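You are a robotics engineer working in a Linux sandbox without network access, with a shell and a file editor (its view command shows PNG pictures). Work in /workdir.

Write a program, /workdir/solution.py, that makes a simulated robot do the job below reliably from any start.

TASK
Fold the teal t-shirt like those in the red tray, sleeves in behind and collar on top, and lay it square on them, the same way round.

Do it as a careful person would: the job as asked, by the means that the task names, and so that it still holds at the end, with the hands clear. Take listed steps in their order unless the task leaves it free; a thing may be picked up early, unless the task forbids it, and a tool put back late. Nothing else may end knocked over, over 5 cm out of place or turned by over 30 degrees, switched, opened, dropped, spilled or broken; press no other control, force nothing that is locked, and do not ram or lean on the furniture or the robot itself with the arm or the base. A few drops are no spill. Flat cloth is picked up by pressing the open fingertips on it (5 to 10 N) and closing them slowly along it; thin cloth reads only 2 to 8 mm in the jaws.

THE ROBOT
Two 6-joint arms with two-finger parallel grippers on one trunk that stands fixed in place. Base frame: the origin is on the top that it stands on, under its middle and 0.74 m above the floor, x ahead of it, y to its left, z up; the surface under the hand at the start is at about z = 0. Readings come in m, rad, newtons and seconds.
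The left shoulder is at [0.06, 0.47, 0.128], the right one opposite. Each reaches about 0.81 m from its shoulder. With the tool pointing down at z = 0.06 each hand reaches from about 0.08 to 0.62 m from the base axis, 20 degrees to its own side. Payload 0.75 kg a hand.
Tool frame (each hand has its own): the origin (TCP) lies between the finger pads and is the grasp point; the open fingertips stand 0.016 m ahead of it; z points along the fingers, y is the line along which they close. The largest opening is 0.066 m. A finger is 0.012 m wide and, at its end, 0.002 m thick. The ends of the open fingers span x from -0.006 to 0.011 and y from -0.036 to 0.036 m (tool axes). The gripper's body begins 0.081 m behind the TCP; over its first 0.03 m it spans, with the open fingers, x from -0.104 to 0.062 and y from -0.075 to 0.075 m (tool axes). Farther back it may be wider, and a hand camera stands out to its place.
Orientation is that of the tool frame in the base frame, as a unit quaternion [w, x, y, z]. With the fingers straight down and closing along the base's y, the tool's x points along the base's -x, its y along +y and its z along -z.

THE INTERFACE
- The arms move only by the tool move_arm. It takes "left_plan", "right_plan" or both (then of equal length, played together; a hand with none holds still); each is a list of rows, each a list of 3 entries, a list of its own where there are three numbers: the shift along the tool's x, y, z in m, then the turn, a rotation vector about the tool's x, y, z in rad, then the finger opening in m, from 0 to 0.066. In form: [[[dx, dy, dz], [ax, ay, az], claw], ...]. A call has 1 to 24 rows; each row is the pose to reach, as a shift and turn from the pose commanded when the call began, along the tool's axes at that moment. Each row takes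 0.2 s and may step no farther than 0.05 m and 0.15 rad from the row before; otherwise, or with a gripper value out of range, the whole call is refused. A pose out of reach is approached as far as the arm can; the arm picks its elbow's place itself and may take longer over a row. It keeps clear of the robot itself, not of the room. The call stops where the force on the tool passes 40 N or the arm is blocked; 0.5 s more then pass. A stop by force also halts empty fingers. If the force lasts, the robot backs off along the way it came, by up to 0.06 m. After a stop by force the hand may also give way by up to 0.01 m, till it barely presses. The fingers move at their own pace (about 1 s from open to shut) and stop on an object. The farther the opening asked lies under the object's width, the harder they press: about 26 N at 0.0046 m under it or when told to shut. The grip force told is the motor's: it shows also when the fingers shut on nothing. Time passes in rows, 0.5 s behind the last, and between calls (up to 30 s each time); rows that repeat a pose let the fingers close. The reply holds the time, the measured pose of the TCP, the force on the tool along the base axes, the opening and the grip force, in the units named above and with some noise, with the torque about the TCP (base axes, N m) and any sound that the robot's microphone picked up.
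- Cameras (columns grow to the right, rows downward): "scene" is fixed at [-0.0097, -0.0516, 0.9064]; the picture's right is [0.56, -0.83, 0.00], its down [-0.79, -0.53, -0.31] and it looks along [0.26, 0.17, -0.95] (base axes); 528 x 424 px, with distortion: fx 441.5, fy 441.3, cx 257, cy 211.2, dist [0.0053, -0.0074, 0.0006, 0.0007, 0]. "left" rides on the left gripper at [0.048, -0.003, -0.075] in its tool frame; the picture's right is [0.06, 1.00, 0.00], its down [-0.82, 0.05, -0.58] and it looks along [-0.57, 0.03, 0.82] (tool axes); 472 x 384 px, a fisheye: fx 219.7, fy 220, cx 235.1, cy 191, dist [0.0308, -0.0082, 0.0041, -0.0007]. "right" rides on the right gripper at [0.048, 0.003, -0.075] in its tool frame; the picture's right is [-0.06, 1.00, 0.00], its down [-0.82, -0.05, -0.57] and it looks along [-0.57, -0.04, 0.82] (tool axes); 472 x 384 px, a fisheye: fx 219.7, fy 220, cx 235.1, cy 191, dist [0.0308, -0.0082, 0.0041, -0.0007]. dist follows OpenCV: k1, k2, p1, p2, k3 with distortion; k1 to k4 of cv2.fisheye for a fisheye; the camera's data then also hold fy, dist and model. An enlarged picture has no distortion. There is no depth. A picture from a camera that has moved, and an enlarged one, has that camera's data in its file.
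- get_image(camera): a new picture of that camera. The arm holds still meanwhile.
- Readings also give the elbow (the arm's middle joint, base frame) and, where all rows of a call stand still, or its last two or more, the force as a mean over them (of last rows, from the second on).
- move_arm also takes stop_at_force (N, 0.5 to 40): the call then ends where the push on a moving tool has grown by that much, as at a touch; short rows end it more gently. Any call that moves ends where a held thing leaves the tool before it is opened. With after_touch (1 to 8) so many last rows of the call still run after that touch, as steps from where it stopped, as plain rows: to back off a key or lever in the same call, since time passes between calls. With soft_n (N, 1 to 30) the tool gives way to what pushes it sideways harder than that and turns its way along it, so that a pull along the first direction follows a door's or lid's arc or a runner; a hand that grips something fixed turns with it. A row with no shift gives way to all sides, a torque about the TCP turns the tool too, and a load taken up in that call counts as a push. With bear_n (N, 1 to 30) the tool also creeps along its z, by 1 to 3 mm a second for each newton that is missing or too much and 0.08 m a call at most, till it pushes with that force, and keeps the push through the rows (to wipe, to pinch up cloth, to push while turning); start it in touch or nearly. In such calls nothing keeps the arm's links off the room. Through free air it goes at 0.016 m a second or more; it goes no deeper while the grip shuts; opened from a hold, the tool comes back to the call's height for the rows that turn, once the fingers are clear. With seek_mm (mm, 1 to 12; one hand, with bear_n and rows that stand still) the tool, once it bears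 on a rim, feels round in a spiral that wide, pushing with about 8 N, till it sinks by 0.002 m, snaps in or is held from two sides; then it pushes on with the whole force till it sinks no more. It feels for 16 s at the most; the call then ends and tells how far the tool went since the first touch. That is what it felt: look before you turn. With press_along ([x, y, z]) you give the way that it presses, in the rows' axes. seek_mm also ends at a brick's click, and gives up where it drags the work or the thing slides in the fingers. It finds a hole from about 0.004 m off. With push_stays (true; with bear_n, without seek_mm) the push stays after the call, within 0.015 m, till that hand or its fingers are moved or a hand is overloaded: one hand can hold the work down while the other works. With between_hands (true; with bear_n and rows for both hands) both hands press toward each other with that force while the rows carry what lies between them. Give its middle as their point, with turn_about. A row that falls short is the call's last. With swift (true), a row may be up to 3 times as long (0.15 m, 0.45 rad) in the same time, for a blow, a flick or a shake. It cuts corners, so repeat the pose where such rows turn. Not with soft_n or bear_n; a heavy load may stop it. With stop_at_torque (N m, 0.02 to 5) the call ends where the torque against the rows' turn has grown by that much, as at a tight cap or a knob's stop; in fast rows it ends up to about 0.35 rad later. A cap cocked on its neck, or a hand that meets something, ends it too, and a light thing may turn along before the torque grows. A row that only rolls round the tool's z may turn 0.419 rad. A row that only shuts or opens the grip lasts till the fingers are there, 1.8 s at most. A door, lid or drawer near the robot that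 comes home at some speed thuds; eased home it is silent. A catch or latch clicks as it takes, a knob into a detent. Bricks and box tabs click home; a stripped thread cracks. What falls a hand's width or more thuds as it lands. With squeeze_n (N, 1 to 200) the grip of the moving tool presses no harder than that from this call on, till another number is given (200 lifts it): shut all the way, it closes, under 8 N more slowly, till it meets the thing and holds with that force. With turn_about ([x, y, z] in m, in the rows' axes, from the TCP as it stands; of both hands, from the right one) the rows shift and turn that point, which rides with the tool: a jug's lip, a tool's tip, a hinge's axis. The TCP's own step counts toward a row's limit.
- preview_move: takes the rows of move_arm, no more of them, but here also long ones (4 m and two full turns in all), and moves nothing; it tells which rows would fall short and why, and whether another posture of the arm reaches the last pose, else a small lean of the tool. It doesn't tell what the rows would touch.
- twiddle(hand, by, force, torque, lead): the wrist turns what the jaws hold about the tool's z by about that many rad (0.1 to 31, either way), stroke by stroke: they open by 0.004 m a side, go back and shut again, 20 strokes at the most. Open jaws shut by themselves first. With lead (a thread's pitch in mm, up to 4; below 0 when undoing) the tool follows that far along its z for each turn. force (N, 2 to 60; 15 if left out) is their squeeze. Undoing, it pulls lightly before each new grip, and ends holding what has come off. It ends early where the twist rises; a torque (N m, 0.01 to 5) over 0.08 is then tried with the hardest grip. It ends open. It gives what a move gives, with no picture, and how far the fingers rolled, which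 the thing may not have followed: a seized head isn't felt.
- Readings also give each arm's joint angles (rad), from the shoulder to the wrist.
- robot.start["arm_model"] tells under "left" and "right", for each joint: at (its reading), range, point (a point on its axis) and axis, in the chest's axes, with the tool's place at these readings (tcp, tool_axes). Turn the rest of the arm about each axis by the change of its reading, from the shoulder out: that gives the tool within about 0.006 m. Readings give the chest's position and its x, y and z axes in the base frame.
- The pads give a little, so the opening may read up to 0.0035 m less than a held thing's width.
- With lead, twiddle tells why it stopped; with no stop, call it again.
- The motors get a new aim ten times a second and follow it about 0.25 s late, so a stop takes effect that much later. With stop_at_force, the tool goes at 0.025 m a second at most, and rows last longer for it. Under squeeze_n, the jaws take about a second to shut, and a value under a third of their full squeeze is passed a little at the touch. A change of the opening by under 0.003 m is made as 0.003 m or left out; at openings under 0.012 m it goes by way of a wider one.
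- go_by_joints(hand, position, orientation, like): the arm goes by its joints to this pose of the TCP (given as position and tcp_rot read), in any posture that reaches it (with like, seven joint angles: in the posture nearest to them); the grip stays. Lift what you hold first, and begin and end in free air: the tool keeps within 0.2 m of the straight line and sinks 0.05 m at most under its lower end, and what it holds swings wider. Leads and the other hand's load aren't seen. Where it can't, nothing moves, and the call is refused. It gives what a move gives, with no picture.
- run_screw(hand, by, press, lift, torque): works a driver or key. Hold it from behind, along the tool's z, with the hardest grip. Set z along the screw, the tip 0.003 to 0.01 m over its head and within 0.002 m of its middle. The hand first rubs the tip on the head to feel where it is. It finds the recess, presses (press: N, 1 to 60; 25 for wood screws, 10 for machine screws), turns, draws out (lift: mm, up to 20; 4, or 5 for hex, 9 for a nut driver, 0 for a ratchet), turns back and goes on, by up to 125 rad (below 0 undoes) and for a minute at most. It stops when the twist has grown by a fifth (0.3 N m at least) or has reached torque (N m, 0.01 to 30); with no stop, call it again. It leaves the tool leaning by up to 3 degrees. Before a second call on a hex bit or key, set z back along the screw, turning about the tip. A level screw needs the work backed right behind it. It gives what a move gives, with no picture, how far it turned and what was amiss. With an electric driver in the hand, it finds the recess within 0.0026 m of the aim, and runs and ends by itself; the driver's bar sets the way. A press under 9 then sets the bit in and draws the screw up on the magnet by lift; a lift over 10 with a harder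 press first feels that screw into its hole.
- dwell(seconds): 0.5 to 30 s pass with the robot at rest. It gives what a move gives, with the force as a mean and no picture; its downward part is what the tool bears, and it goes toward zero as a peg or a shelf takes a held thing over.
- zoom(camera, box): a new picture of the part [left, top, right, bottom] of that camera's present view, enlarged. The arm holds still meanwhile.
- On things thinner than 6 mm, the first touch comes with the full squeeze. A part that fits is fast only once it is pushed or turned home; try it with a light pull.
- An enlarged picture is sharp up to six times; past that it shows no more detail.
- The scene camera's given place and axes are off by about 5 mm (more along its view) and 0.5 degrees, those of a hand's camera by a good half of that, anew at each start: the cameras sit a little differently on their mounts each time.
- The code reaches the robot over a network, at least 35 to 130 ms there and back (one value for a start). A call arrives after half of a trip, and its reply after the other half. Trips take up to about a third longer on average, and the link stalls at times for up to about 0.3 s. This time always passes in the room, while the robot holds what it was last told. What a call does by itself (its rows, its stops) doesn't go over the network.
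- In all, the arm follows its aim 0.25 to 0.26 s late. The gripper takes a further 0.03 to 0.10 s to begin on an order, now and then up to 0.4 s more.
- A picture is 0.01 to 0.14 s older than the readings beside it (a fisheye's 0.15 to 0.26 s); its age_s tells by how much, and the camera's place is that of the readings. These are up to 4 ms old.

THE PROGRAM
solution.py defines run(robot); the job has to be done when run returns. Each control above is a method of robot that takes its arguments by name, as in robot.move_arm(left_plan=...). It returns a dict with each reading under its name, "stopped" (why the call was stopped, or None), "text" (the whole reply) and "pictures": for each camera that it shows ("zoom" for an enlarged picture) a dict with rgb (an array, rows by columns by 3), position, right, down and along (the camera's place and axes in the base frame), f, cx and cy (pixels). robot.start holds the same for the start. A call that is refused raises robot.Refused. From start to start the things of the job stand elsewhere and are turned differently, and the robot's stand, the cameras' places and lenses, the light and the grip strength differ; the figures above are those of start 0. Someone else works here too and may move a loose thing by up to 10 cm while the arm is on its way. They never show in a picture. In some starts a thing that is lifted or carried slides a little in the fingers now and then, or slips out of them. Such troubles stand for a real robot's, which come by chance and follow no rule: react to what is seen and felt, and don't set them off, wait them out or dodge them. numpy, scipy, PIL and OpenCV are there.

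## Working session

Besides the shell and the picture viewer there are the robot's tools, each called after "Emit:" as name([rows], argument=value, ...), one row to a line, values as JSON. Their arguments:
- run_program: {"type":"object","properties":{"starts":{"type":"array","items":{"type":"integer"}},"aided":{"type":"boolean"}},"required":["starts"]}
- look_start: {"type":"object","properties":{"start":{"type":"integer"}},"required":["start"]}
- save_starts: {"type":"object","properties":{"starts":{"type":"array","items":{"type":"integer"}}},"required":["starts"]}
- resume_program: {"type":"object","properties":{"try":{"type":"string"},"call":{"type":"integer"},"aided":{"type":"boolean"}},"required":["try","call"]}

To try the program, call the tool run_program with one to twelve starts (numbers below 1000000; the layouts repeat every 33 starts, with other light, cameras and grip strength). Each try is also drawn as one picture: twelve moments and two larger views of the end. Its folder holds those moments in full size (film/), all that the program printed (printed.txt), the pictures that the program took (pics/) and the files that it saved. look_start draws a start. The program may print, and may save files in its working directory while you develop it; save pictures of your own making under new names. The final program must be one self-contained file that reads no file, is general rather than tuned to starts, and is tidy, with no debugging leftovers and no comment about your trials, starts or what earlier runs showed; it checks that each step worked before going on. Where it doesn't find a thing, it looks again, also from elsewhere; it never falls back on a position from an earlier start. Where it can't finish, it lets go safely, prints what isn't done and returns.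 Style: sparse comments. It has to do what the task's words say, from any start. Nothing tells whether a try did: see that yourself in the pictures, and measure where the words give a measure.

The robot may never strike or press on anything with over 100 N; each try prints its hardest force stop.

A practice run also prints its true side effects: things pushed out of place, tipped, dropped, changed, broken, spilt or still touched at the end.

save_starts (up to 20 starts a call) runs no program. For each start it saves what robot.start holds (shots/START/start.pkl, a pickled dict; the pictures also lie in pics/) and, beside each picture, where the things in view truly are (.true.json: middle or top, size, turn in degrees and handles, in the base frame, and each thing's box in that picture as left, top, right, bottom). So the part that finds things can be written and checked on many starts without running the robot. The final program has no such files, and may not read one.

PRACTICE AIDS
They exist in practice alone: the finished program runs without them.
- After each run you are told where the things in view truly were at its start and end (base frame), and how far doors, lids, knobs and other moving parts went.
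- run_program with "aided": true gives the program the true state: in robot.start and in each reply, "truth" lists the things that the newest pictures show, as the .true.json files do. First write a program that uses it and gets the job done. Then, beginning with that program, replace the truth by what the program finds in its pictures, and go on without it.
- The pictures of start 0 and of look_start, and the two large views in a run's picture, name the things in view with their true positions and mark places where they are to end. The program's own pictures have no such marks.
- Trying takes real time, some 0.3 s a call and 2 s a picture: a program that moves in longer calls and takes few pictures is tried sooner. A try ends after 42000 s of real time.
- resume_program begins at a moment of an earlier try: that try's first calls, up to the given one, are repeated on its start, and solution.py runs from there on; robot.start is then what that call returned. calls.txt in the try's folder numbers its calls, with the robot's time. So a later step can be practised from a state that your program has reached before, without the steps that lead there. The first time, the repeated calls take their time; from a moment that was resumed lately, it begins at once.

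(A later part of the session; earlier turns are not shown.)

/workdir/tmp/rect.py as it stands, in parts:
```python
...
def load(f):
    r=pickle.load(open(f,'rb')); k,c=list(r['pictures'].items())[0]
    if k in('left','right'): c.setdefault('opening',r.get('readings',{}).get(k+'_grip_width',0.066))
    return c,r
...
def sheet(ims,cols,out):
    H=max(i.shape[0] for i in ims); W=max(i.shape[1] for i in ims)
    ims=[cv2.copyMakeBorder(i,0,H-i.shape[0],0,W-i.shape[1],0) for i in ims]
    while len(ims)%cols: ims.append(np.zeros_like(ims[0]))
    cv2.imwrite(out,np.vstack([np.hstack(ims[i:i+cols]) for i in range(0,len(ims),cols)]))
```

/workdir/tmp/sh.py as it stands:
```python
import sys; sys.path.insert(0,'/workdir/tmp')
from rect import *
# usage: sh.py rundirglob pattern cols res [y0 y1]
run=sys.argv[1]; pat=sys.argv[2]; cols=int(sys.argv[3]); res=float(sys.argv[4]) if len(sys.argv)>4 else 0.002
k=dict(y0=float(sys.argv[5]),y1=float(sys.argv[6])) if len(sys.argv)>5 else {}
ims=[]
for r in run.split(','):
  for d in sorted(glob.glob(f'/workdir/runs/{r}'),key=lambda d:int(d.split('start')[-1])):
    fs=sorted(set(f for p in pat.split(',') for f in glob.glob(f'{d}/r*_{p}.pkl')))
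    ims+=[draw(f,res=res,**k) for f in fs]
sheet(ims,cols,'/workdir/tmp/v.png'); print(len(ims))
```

View /workdir/tmp/v.png

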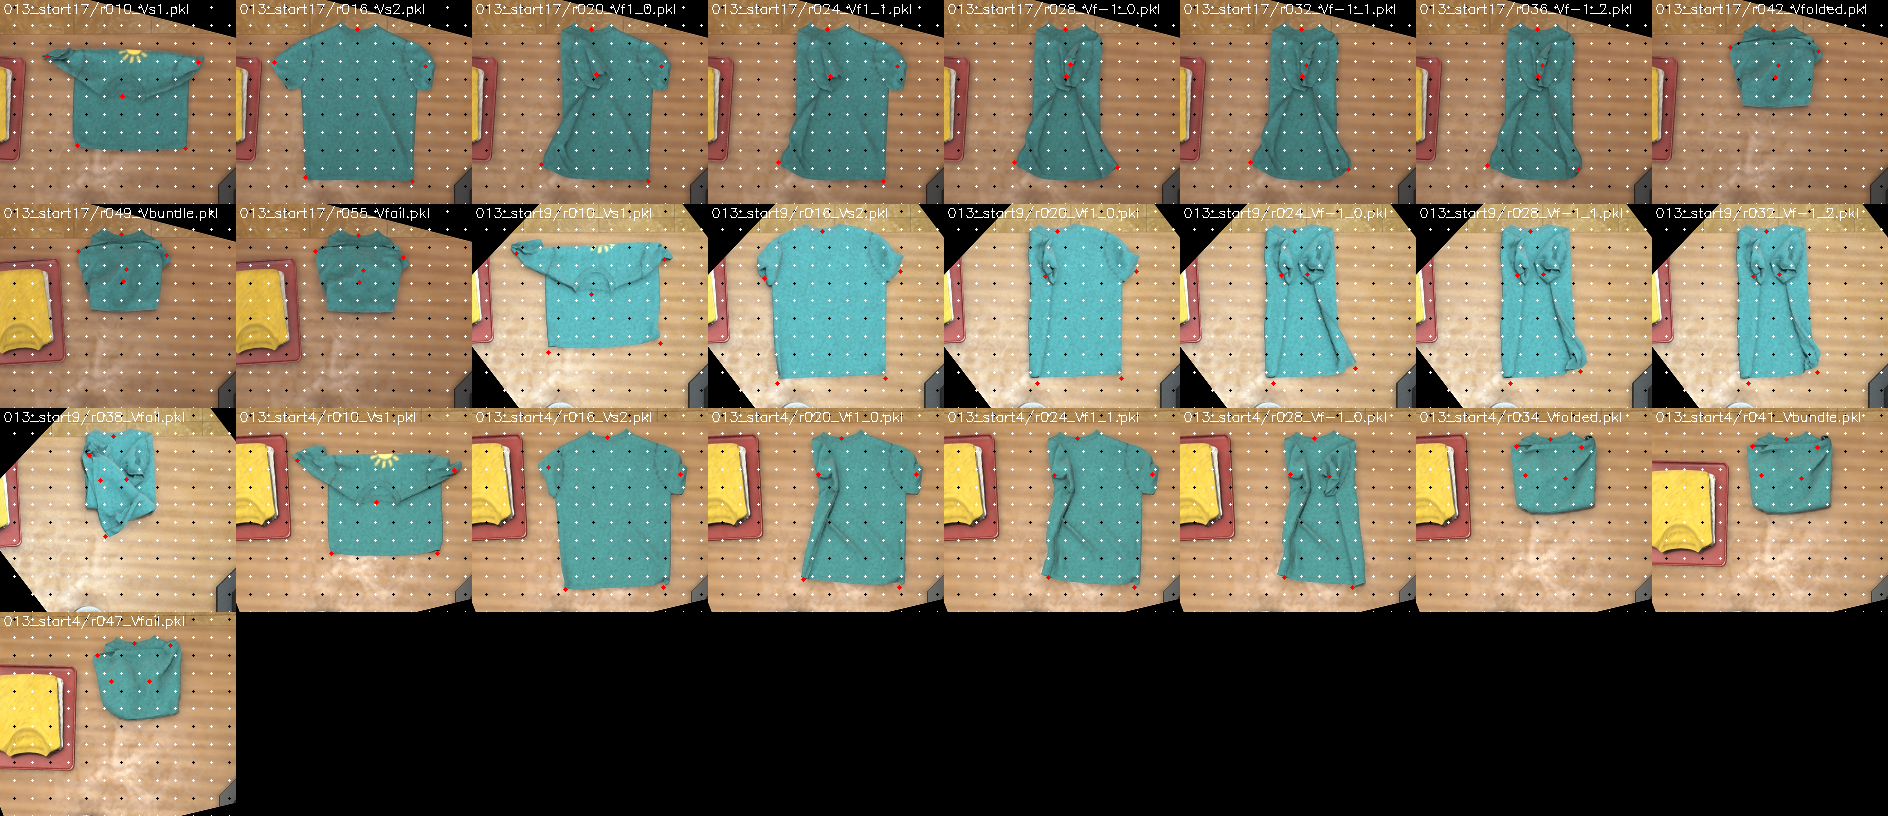

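```bash
cd /workdir && rm -f tmp/v.png; python3 tmp/sh.py '013_start29,013_start28' 'V[sfb]*' 8 0.0028;cp tmp/v.png tmp/v2.png; rm tmp/v.png; python3 tmp/sh.py '013_start15' 'V*' 8 0.002 -0.42 0.42; for n in 29 28 15; do echo == $n; grep -v "  mv\|pic\| tray\|^[a-z]*_\|^chest\|  aim" runs/013_start$n/log.txt | cut -c1-200; done; for n in 17 4; do grep -A22 "^bundle" runs/013_start$n/log.txt | cut -c1-170; done; grep -B12 "^SETB" runs/013_start9/log.txt | cut -c1-600
```

```text
16
3
== 29
{'lay': 'high', 'rise': 0.32, 'grasp': 'across', 'stroke': 1}
  TRAY err [2.887 1.107] -0.2 [0.378, 0.358, 0.007] 97.0
LOOK heap 0.0278 1 {'top_z': 0.111, 'own_corners': [[0.419, 0.02, 0.001], [0.356, -0.016, 0.001], [0.263, 0.055, 0.001], [0.429, -0.064, 0.001]], 'lies_open': 0.21, 'neck': [0.262, -0.029, 0.005]}
LOOK s1 0.0952 1 {'top_z': 0.041, 'own_corners': [[0.2, -0.273, 0.01], [0.206, 0.028, 0.004], [0.471, 0.116, 0.007], [0.447, -0.309, 0.021]], 'lies_open': 0.64, 'neck': [0.35, -0.096, 0.006]}
hem 0.9603195
LOOK s2 0.1378 2 {'top_z': 0.034, 'own_corners': [[0.109, -0.254, 0.011], [0.115, 0.05, 0.003], [0.428, 0.085, 0.011], [0.419, -0.292, 0.016]], 'lies_open': 0.91, 'neck': [0.538, -0.089, 0.002]}
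hem 0.9725987
  edges 1 [0.155 0.156 0.158 0.19  0.188]
LOOK f1_0 0.1096 2 {'top_z': 0.044, 'own_corners': [[0.11, -0.253, 0.012], [0.133, 0.0, 0.013], [0.435, -0.058, 0.023], [0.419, -0.292, 0.016]], 'lies_open': 0.74, 'neck': [0.535, -0.086, 0.002]}
  edges 1 [0.124 0.116 0.096 0.097 0.1  ]
LOOK f1_1 0.1097 2 {'top_z': 0.044, 'own_corners': [[0.109, -0.246, 0.012], [0.131, -0.003, 0.01], [0.433, -0.055, 0.022], [0.419, -0.292, 0.016]], 'lies_open': 0.74, 'neck': [0.535, -0.086, 0.002]}
  edges 1 [0.12  0.118 0.1   0.099 0.1  ]
LOOK f1_2 0.1099 2 {'top_z': 0.044, 'own_corners': [[0.108, -0.242, 0.012], [0.132, -0.002, 0.011], [0.432, -0.052, 0.022], [0.418, -0.292, 0.016]], 'lies_open': 0.74, 'neck': [0.535, -0.086, 0.002]}
  edges -1 [0.148 0.151 0.155 0.202 0.157]
LOOK f-1_0 0.0849 1 {'top_z': 0.044, 'own_corners': [[0.111, -0.178, 0.006], [0.132, -0.002, 0.011], [0.432, -0.052, 0.022], [0.427, -0.123, 0.037]], 'lies_open': 0.58, 'neck': [0.535, -0.087, 0.002]}
  edges -1 [0.098 0.099 0.103 0.098 0.102]
LOOK folded 0.0454 1 {'top_z': 0.05, 'own_corners': [[0.502, -0.178, 0.026], [0.508, -0.004, 0.03], [0.424, -0.059, 0.02], [0.427, -0.119, 0.032]], 'lies_open': 0.32, 'neck': [0.531, -0.091, 0.002]}
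  TRAY err [3.416 1.68 ] -0.2 [0.378, 0.358, 0.007] 97.0
  TRAY err [ 2.688 -0.484] -0.1 [0.313, 0.193, 0.007] 96.0
LOOK bundle 0.0454 1 {'top_z': 0.05, 'own_corners': [[0.502, -0.178, 0.026], [0.508, -0.004, 0.03], [0.424, -0.059, 0.02], [0.427, -0.119, 0.032]], 'lies_open': 0.32, 'neck': [0.531, -0.091, 0.002]}
bundle [ 0.428 -0.087] -1.8983977789749082 0.2150552232976794 0.20999031943805438
right joints allow a turn about the tool's z of: [2.967, -2.967]
LOOK fail 0.0726 1 {'top_z': 0.073, 'own_corners': [[0.331, 0.057, 0.005], [0.284, 0.286, 0.007], [0.259, 0.24, 0.056], [0.277, 0.089, 0.044]], 'lies_open': 0.45, 'neck': [0.188, 0.173, 0.025]}
== 28
{'lay': 'swift', 'rise': 0.32, 'grasp': 'along', 'stroke': 0}
  TRAY err [-0.016 -3.034] -0.2 [0.426, 0.372, 0.007] 66.0
LOOK heap 0.0278 1 {'top_z': 0.111, 'own_corners': [[0.398, 0.077, 0.001], [0.331, 0.048, 0.001], [0.248, 0.129, 0.001], [0.399, -0.008, 0.001]], 'lies_open': 0.21, 'neck': [0.237, 0.046, 0.005]}
LOOK s1 0.0935 2 {'top_z': 0.031, 'own_corners': [[0.22, -0.273, 0.002], [0.211, 0.015, 0.002], [0.466, 0.123, 0.004], [0.434, -0.284, 0.009]], 'lies_open': 0.64, 'neck': [0.356, -0.094, 0.006]}
hem 0.9192935
LOOK s2 0.1387 2 {'top_z': 0.035, 'own_corners': [[0.102, -0.242, 0.004], [0.118, 0.053, 0.011], [0.428, 0.124, 0.009], [0.428, -0.292, 0.002]], 'lies_open': 0.93, 'neck': [0.532, -0.092, 0.002]}
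hem 0.9043392
  edges 1 [0.143 0.155 0.157 0.213 0.185]
LOOK f1_0 0.1121 2 {'top_z': 0.035, 'own_corners': [[0.102, -0.243, 0.003], [0.119, -0.003, 0.008], [0.426, -0.061, 0.012], [0.428, -0.292, 0.002]], 'lies_open': 0.76, 'neck': [0.532, -0.092, 0.002]}
  edges 1 [0.104 0.105 0.101 0.097 0.114]
  edges -1 [0.155 0.156 0.161 0.2   0.171]
LOOK f-1_0 0.0847 1 {'top_z': 0.04, 'own_corners': [[0.107, -0.138, 0.017], [0.12, -0.003, 0.008], [0.425, -0.062, 0.012], [0.41, -0.129, 0.021]], 'lies_open': 0.58, 'neck': [0.531, -0.097, 0.002]}
  edges -1 [0.103 0.1   0.098 0.098 0.111]
LOOK folded 0.0422 1 {'top_z': 0.049, 'own_corners': [[0.522, -0.163, 0.009], [0.513, -0.04, 0.034], [0.412, -0.062, 0.01], [0.405, -0.126, 0.018]], 'lies_open': 0.3, 'neck': [0.522, -0.09, 0.002]}
  TRAY err [ 1.961 -3.02 ] -0.2 [0.426, 0.372, 0.007] 66.0
  TRAY err [4.955 0.669] -0.3 [0.324, 0.233, 0.007] 97.0
  TRAY err [2.573 4.304] -0.7 [0.314, 0.194, 0.007] 96.0
  TRAY err [4.706 2.146] -0.3 [0.315, 0.192, 0.007] 96.0
LOOK bundle 0.0422 1 {'top_z': 0.049, 'own_corners': [[0.522, -0.163, 0.009], [0.513, -0.04, 0.034], [0.412, -0.062, 0.01], [0.405, -0.126, 0.018]], 'lies_open': 0.3, 'neck': [0.522, -0.09, 0.002]}
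bundle [ 0.42  -0.089] -1.0090574410808029 0.20669754670310495 0.20181597007717333
  TRAY err [4.789 2.634] -0.2 [0.315, 0.192, 0.007] 96.0
INSPECT [-0.004 -0.023] -5.9 [0.196 0.224] 0.028 (np.float32(0.045771845), (np.float64(-0.024), np.float64(0.11200000000000004))) 40 {'name': 'teal t-shirt', 'centre': [0.348, 0.194, 0.059], 'corners'
  TRAY err [4.807 1.579] -0.2 [0.315, 0.192, 0.007] 96.0
left joints allow a turn about the tool's z of: [2.967, -2.967]
LOOK fail 0.0536 2 {'top_z': 0.09, 'own_corners': [[0.337, 0.269, 0.019], [0.426, 0.451, 0.048], [0.459, 0.376, 0.059], [0.406, 0.353, 0.05]], 'lies_open': 0.32, 'neck': [0.347, 0.425, 0.047]}
== 15
{'lay': 'old', 'rise': 0.4, 'grasp': 'along', 'stroke': 1}
  TRAY err [ 1.714 -5.701] 0.2 [0.182, -0.217, 0.007] -79.0
  TRAY err [ 2.29 -5.8 ] 0.3 [0.182, -0.217, 0.007] -79.0
  TRAY err [-1.546  0.932] 0.8 [0.322, -0.289, 0.007] -94.0
LOOK heap 0.0295 1 {'top_z': 0.111, 'own_corners': [[0.146, 0.062, 0.001], [0.219, 0.06, 0.001], [0.261, -0.049, 0.001], [0.182, 0.14, 0.001]], 'lies_open': 0.21, 'neck': [0.305, 0.022, 0.005]}
LOOK s1 0.0499 1 {'top_z': 0.062, 'own_corners': [[0.226, 0.215, 0.002], [0.266, 0.05, 0.002], [0.481, -0.028, 0.02], [0.46, 0.205, 0.028]], 'lies_open': 0.35, 'neck': [0.355, 0.091, 0.003]}
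hem 0.5023227
SETBACK no hem time_s: 49.4
left joints allow a turn about the tool's z of: [2.967, -2.967]
right joints allow a turn about the tool's z of: [3.316, -2.793]
LOOK fail 0.0499 1 {'top_z': 0.062, 'own_corners': [[0.226, 0.215, 0.002], [0.266, 0.05, 0.002], [0.481, -0.028, 0.02], [0.46, 0.205, 0.028]], 'lies_open': 0.35, 'neck': [0.355, 0.091, 0.003]}
bundle [ 0.427 -0.099] -1.1350441914825444 0.21409955955709808 0.20852940411150475
  mv111 t=156.2 w=2474 n=13  | l [0.333, -0.005, 0.064] e[-1, 4, 2] r1 F[-2, 4, 1] g39.8/0 | r [0.332, -0.186, 0.064] e[2, 0, 2] r1 F[0, 1, 2] g39.6/0
  pic50 call112 left
  aim left [ 0.334 -0.014] [0.    0.012] 0.96
  pic51 call113 right
  aim right [ 0.331 -0.181] [-0.006 -0.006] 0.96
  mv114 t=157.7 w=2498 n=4  | l [0.332, 0.003, 0.019] e[1, -2, 8] r1 F[-1, 2, 6] g40.1/1 | r [0.324, -0.19, 0.021] e[3, 3, 11] r2 F[0, -1, 10] g39.3/0
  mv115 t=160.3 w=2566 n=1  | l [0.331, 0.002, 0.019] e[0, -3, 8] r1 F[-2, 1, 7] g0.0/5 | r [0.327, -0.192, 0.021] e[6, 2, 10] r2 F[2, 0, 9] g7.7/17
  mv116 t=161.1 w=2588 n=1  | l [0.328, 0.008, 0.022] e[-3, 2, -14] r1 F[0, 0, -4] g0.0/5
  mv117 t=162.7 w=2621 n=1  | l [0.328, 0.007, 0.024] e[-3, 2, -12] r2 F[1, -1, -2] g55.8/0
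  mv118 t=163.7 w=2641 n=2  | l [0.332, 0.003, 0.019] e[1, -3, 11] r1 F[-1, 5, 10] g56.3/1
  mv119 t=167.1 w=2725 n=1  | l [0.327, -0.001, 0.019] e[-4, -6, 11] r1 F[-3, 4, 12] g0.0/18
  pic52 call120 shut
  pic53 call121 shut
SETBACK the fingers shut on nothing time_s: 167.1
left_position: [0.327, -0.0007, 0.0188]
left_tcp_rot: [0.197, 0.688, 0.669, -0.199]
left_force: [-2.8, 3.9, 11.9]
left_mean force: [-3.38, 4.81, 11.99]
left_wrist_torque: [0.2, 0.14, -0.1]
left_grip_width: 0.0
left_grip_force: 17.9
left_joint angles: [0.934, 0.534, 0.0, 1.634, 0.618, 0.599, -1.117]
bundle [ 0.433 -0.146] 1.9146561090579564 0.22425859336346232 0.20440052843880294
  mv92 t=135.2 w=2117 n=13  | l [0.338, -0.047, 0.066] e[0, 1, 3] r0 F[-5, 10, -2] g38.9/0 | r [0.348, -0.253, 0.065] e[2, 0, 3] r0 F[0, 0, 2] g40.1/0
  pic42 call93 left
  aim left [ 0.335 -0.047] [0.002 0.008] 0.98
  pic43 call94 right
  aim right [ 0.342 -0.253] [-0.008 -0.002] 0.98
  mv95 t=136.9 w=2136 n=4  | l [0.338, -0.04, 0.02] e[1, -4, 9] r1 F[2, -6, 9] g38.8/0 | r [0.34, -0.255, 0.022] e[6, 3, 11] r1 F[-3, -2, 18] g39.9/0
  mv96 t=139.7 w=2197 n=1  | l [0.338, -0.038, 0.019] e[1, -2, 7] r1 F[1, -2, 2] g0.0/26 | r [0.339, -0.248, 0.022] e[4, 10, 11] r3 F[1, 4, 16] g3.7/28
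  mv97 t=141.0 w=2236 n=1  | l [0.337, -0.034, 0.027] e[0, 2, -10] r1 F[-1, 4, -2] g0.0/26
  mv98 t=142.4 w=2284 n=1  | l [0.337, -0.035, 0.029] e[0, 1, -8] r1 F[0, 0, -1] g56.1/0
  mv99 t=143.5 w=2330 n=2  | l [0.339, -0.039, 0.018] e[2, -3, 10] r1 F[0, -1, 10] g56.4/1
  mv100 t=148.1 w=2438 n=1  | l [0.34, -0.034, 0.017] e[3, 2, 8] r0 F[-3, 8, 8] g0.0/3
  pic44 call101 shut
  pic45 call102 shut
SETBACK the fingers shut on nothing time_s: 148.1
left_position: [0.3404, -0.0342, 0.0167]
left_tcp_rot: [0.08, -0.017, 0.997, -0.011]
left_force: [-3.3, 8.4, 8.4]
left_mean force: [-3.6, 7.27, 10.74]
left_wrist_torque: [0.26, 0.11, -0.01]
left_grip_width: 0.0
left_grip_force: 3.1
left_joint angles: [1.11, 0.859, 0.0, 0.929, -0.14, 1.269, 1.18]
  pic32 call74 Vf-1_2
  mv74 t=108.2 w=2096 n=13  | l [0.142, -0.025, 0.055] e[1, -2, 6] r1 F[1, 1, 1] g32.2/0 | r [0.158, -0.178, 0.056] e[3, 1, 5] r1 F[1, 0, 3] g32.5/0
  pic33 call75 left
  aim left [ 0.141 -0.03 ] [-0.02   0.004] 0.96
  pic34 call76 right
  aim right [ 0.155 -0.179] [-0.026  0.006] 0.95
  mv77 t=109.8 w=2113 n=4  | l [0.123, -0.02, 0.021] e[3, -5, 11] r2 F[1, 1, 7] g32.2/0 | r [0.13, -0.175, 0.022] e[4, 2, 10] r1 F[-1, -15, 35] g32.5/1
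  mv78 t=110.7 w=2127 n=1 stopped in row 1 (right hand): the force on the tool passed its limit at 45 N (the readings are from after the stop); the commanded pose is now the measured one | l [0.127, -0.02, 0.022] e[8, -5, 12] r2 F[1, 0, 4] g17.7/0 | r [0.127, -0.175, 0.022] e[1, 1, 11] r2 F[0, 0, 4] g25.7/0
   TEXT  chest position: [-0.0, -0.0002, 0.128] chest axes: [[1.0, 0.0, 0.0], [0.0, 1.0, 0.0], [0.0, 0.0, 1.0]] stops so far: 1, the hardest at 45 N stopped in row 1 (right hand): the force on the tool passed its limit at 45 N (the readings are from after the stop); the commanded pose is now the measured one
  pic35 call79 shut
  pic36 call80 shut
  mv81 t=114.1 w=2193 n=13  | l [0.48, -0.007, 0.037] e[-8, -3, -1] r1 F[-4, 4, 2] g4.0/18 | r [0.476, -0.163, 0.037] e[-5, -2, -3] r1 F[-5, -1, 1] g0.0/26
SETBACK the cloth slipped time_s: 114.1
```

View /workdir/tmp/v2.png

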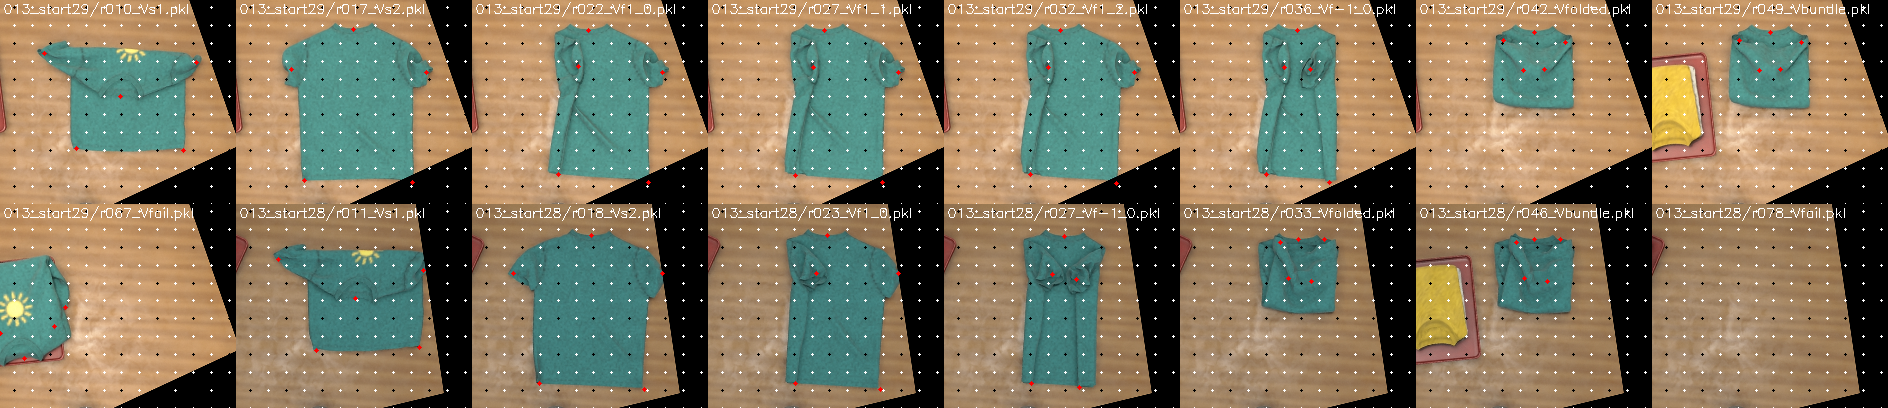

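View /workdir/tmp/v.png

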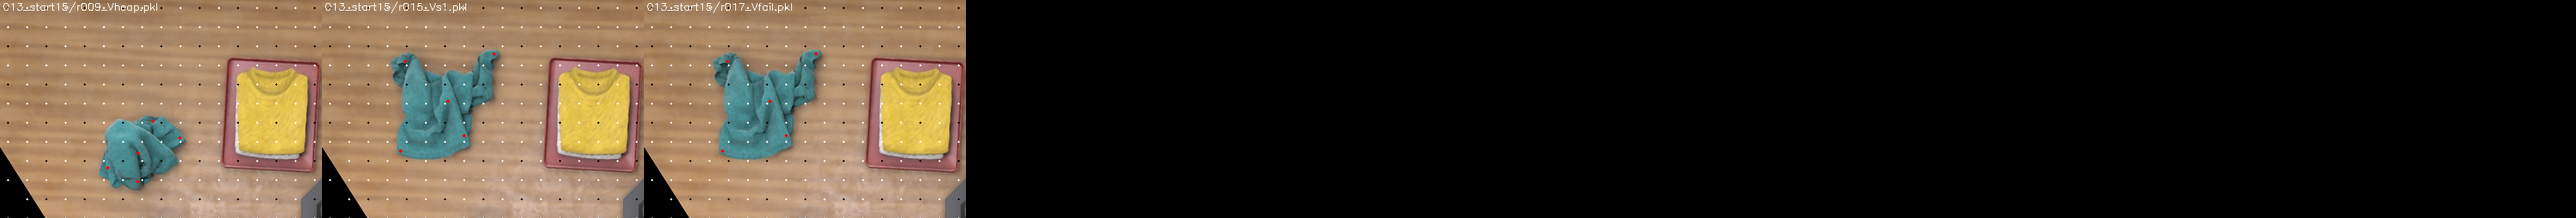

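```bash
cd /workdir && ls runs/013_start28/*.pkl | sed -n '45,64p' | xargs -n1 basename | tr '\n' ' '; ls runs/013_start29/*.pkl | sed -n '48,62p' | xargs -n1 basename | tr '\n' ' '; cat > tmp/pk.py <<'E'
import sys,glob; sys.path.insert(0,'/workdir/tmp')
from rect import *
# pk.py cols scale run:a-b,c ...
ims=[]
for a in sys.argv[3:]:
    run,sel=a.split(':'); 
    for s in sel.split(','):
        if s[0].isdigit():
            lo,hi=(s.split('-')*2)[:2]; fs=[f for i in range(int(lo),int(hi)+1) for f in glob.glob(f'/workdir/runs/{run}/r{i:03d}_*.pkl')]
        else: fs=sorted(glob.glob(f'/workdir/runs/{run}/r*_{s}.pkl'))
        for f in fs:
            c,r=load(f); im=cv2.resize(c['rgb'][:,:,::-1],None,fx=float(sys.argv[2])*472/c['rgb'].shape[1],fy=float(sys.argv[2])*472/c['rgb'].shape[1],interpolation=cv2.INTER_AREA); cv2.putText(im,f.split('runs/')[1][:-4],(3,13),0,0.45,(255,255,255),1); ims.append(im)
sheet(ims,int(sys.argv[1]),'/workdir/tmp/v.png')
E
rm -f tmp/v.png; python3 tmp/pk.py 4 1 013_start28:47-55 013_start29:52-58; grep -A24 "^bundle" runs/013_start28/log.txt | grep -v pic| cut -c1-170;  grep -A16 "^bundle" runs/013_start29/log.txt | grep -v pic| cut -c1-170; grep -A22 "LOOK heap" runs/013_start15/log.txt | grep mv | cut -c1-170
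```

```text
r045_scene.pkl r046_Vbundle.pkl r047_left.pkl r048_right.pkl r049_shut.pkl r050_shut.pkl r051_air.pkl r052_laid.pkl r053_laid.pkl r054_scene.pkl r055_left.pkl r056_left.pkl r057_left.pkl r058_left.pkl r059_scene.pkl r060_left.pkl r061_left.pkl r062_left.pkl r063_left.pkl r064_left.pkl r048_scene.pkl r049_Vbundle.pkl r050_left.pkl r051_right.pkl r052_shut.pkl r053_shut.pkl r054_air.pkl r055_laid.pkl r056_laid.pkl r057_scene.pkl r058_left.pkl r059_left.pkl r060_left.pkl r061_left.pkl r062_left.pkl bundle [ 0.42  -0.089] -1.0090574410808029 0.20669754670310495 0.20181597007717333
  mv110 t=161.1 w=2195 n=13  | l [0.337, 0.001, 0.062] e[-1, 4, 0] r0 F[-2, 4, 1] g40.0/0 | r [0.326, -0.171, 0.067] e[1, 0, 5] r1 F[1, 0, 2] g40.1/0
  aim left [ 0.337 -0.008] [-0.004  0.002] 0.97
  aim right [ 0.324 -0.166] [-0.002 -0.002] 0.96
  mv113 t=162.7 w=2219 n=4  | l [0.334, 0.0, 0.019] e[3, -2, 8] r1 F[-1, 0, 6] g39.8/0 | r [0.324, -0.17, 0.025] e[5, 6, 14] r2 F[-1, -2, 14] g40.0/0
  mv114 t=165.1 w=2297 n=1  | l [0.335, 0.001, 0.019] e[5, -2, 8] r1 F[-1, 1, 6] g6.5/16 | r [0.326, -0.17, 0.025] e[7, 6, 14] r2 F[0, 1, 15] g12.1/11
  mv117 t=167.7 w=2376 n=9  | l [0.42, 0.001, 0.301] e[3, -2, -19] r3 F[2, -1, -2] g6.3/16 | r [0.416, -0.173, 0.322] e[-4, -1, 0] r1 F[-5, -3, -4] g5.9/14
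  mv119 t=172.6 w=2478 n=21  | l [0.399, 0.287, 0.08] e[-6, -1, 0] r1 F[-4, 1, 2] g6.5/15 | r [0.42, 0.117, 0.084] e[0, 0, 5] r0 F[0, 1, 2] g5.9/14
  mv122 t=174.0 w=2518 n=1  | l [0.401, 0.287, 0.08] e[-4, -1, 0] r1 F[-3, 2, 0] g30.4/0 | r [0.42, 0.118, 0.082] e[0, 1, 3] r1 F[1, 1, 1] g29.9/0
  mv123 t=177.8 w=2568 n=16  | l [0.25, 0.478, 0.196] e[-1, -2, -4] r1 F[0, 0, -1] g30.4/0 | r [0.247, -0.517, 0.194] e[-3, 3, -6] r1 F[-2, 0, -3] g29.9/0
  mv125 t=180.0 w=2576 n=7  | l [0.29, 0.226, 0.369] e[-3, 3, -1] r0 F[-3, 3, -4] g66.1/0
  tray [0.322 0.194] 5.8 [-0.36   0.407  0.044 -0.082  0.012  0.169  0.213 -0.167 -0.04   0.082 -0.012  0.538] [145, 212] 0.3
  mv127 t=181.3 w=2582 n=1  | l [0.292, 0.223, 0.37] e[-3, 1, 0] r0 F[-3, 3, -4] g66.1/0
  tray [0.32  0.194] 5.8 [-0.492  0.414  0.035  0.038  0.022  0.117  0.208  0.012  0.003 -0.038 -0.022  0.557] [145, 212] 0.29
  mv129 t=182.4 w=2589 n=1  | l [0.292, 0.223, 0.37] e[-1, 1, 0] r0 F[0, 1, 0] g66.1/0
bundle [ 0.428 -0.087] -1.8983977789749082 0.2150552232976794 0.20999031943805438
  mv117 t=167.0 w=2365 n=11  | l [0.339, 0.021, 0.063] e[-1, 2, 1] r0 F[-3, 6, 1] g39.7/0 | r [0.332, -0.193, 0.067] e[-1, -1, 5] r1 F[-2, -1, 1] g40.0/0
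  aim left [0.336 0.019] [-0.006 -0.01 ] 0.98
  aim right [ 0.329 -0.192] [-0.006 -0.002] 0.98
  mv120 t=168.6 w=2384 n=4  | l [0.336, 0.01, 0.02] e[4, -1, 9] r1 F[2, 0, 8] g39.4/0 | r [0.327, -0.194, 0.022] e[2, 3, 11] r1 F[0, -1, 11] g39.7/0
  mv121 t=172.1 w=2465 n=1  | l [0.331, 0.007, 0.018] e[-1, -5, 7] r1 F[-2, 2, 4] g2.8/18 | r [0.325, -0.188, 0.022] e[1, 9, 11] r2 F[-1, 0, 10] g3.8/17
  mv124 t=174.7 w=2525 n=9  | l [0.421, -0.001, 0.306] e[2, -3, -14] r1 F[5, -7, 4] g2.6/16 | r [0.419, -0.177, 0.312] e[1, 1, -11] r2 F[1, 1, -2] g3.4/16
  mv126 t=179.6 w=2622 n=21  | l [0.402, 0.295, 0.081] e[-5, 0, 1] r1 F[-3, 1, 1] g2.4/16 | r [0.419, 0.102, 0.082] e[-2, -1, 4] r1 F[-3, -5, 1] g3.4/16
  mv129 t=180.9 w=2655 n=1  | l [0.404, 0.295, 0.08] e[-4, 0, 0] r1 F[-2, 1, 0] g30.4/0 | r [0.42, 0.104, 0.083] e[-1, 1, 4] r0 F[1, 2, 2] g30.4/0
  mv130 t=181.9 w=2670 n=2  | l [0.43, 0.297, 0.08] e[-3, -1, 0] r1 F[-4, 2, -1] g30.4/0 | r [0.447, 0.103, 0.082] e[1, -2, 4] r0 F[-2, -4, 0] g30.4/0
  mv21 t=31.6 w=136 n=13  | l [0.177, 0.136, 0.061] e[2, 2, 6] r1 F[0, -1, 2] g40.0/0 | r [0.262, -0.039, 0.056] e[4, -3, 1] r1 F[0, 1, 1] g39.0/0
  mv24 t=33.4 w=199 n=4  | l [0.173, 0.137, 0.02] e[4, -2, 8] r1 F[0, 1, 10] g39.8/0 | r [0.262, -0.046, 0.019] e[4, 1, 8] r1 F[-1, -1, 11] g38.7/0
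  mv25 t=36.7 w=391 n=1  | l [0.17, 0.136, 0.019] e[1, -4, 8] r1 F[-1, 2, 9] g3.9/17 | r [0.27, -0.047, 0.019] e[11, 0, 8] r2 F[0, -3, 11] g4.2/17
  mv28 t=40.9 w=542 n=16  | l [0.175, 0.188, 0.408] e[2, -2, -8] r1 F[0, 0, -3] g3.6/16 | r [0.172, -0.009, 0.399] e[0, 6, -14] r2 F[0, 4, 3] g3.6/16
  mv29 t=41.7 w=566 n=1  | l [0.173, 0.206, 0.414] e[0, -5, -2] r0 F[1, -3, 4] g3.6/16 | r [0.17, -0.025, 0.4] e[-2, 9, -14] r2 F[1, 4, 2] g3.6/15
  mv30 t=44.7 w=656 n=11  | l [0.457, 0.2, 0.031] e[-2, 1, 1] r1 F[-4, 4, 2] g3.6/16 | r [0.457, -0.027, 0.029] e[0, -6, -1] r1 F[-6, -6, 0] g3.6/15
  mv31 t=46.0 w=701 n=1  | l [0.459, 0.199, 0.03] e[0, 0, 0] r0 F[-5, 3, 1] g39.5/0 | r [0.459, -0.025, 0.03] e[1, -5, -1] r1 F[-4, -4, 1] g39.5/0
  mv32 t=49.4 w=743 n=14  | l [0.252, 0.479, 0.2] e[2, -1, 0] r1 F[2, -1, 2] g39.5/0 | r [0.253, -0.52, 0.2] e[3, 0, 0] r1 F[3, -1, 0] g39.5/0
```

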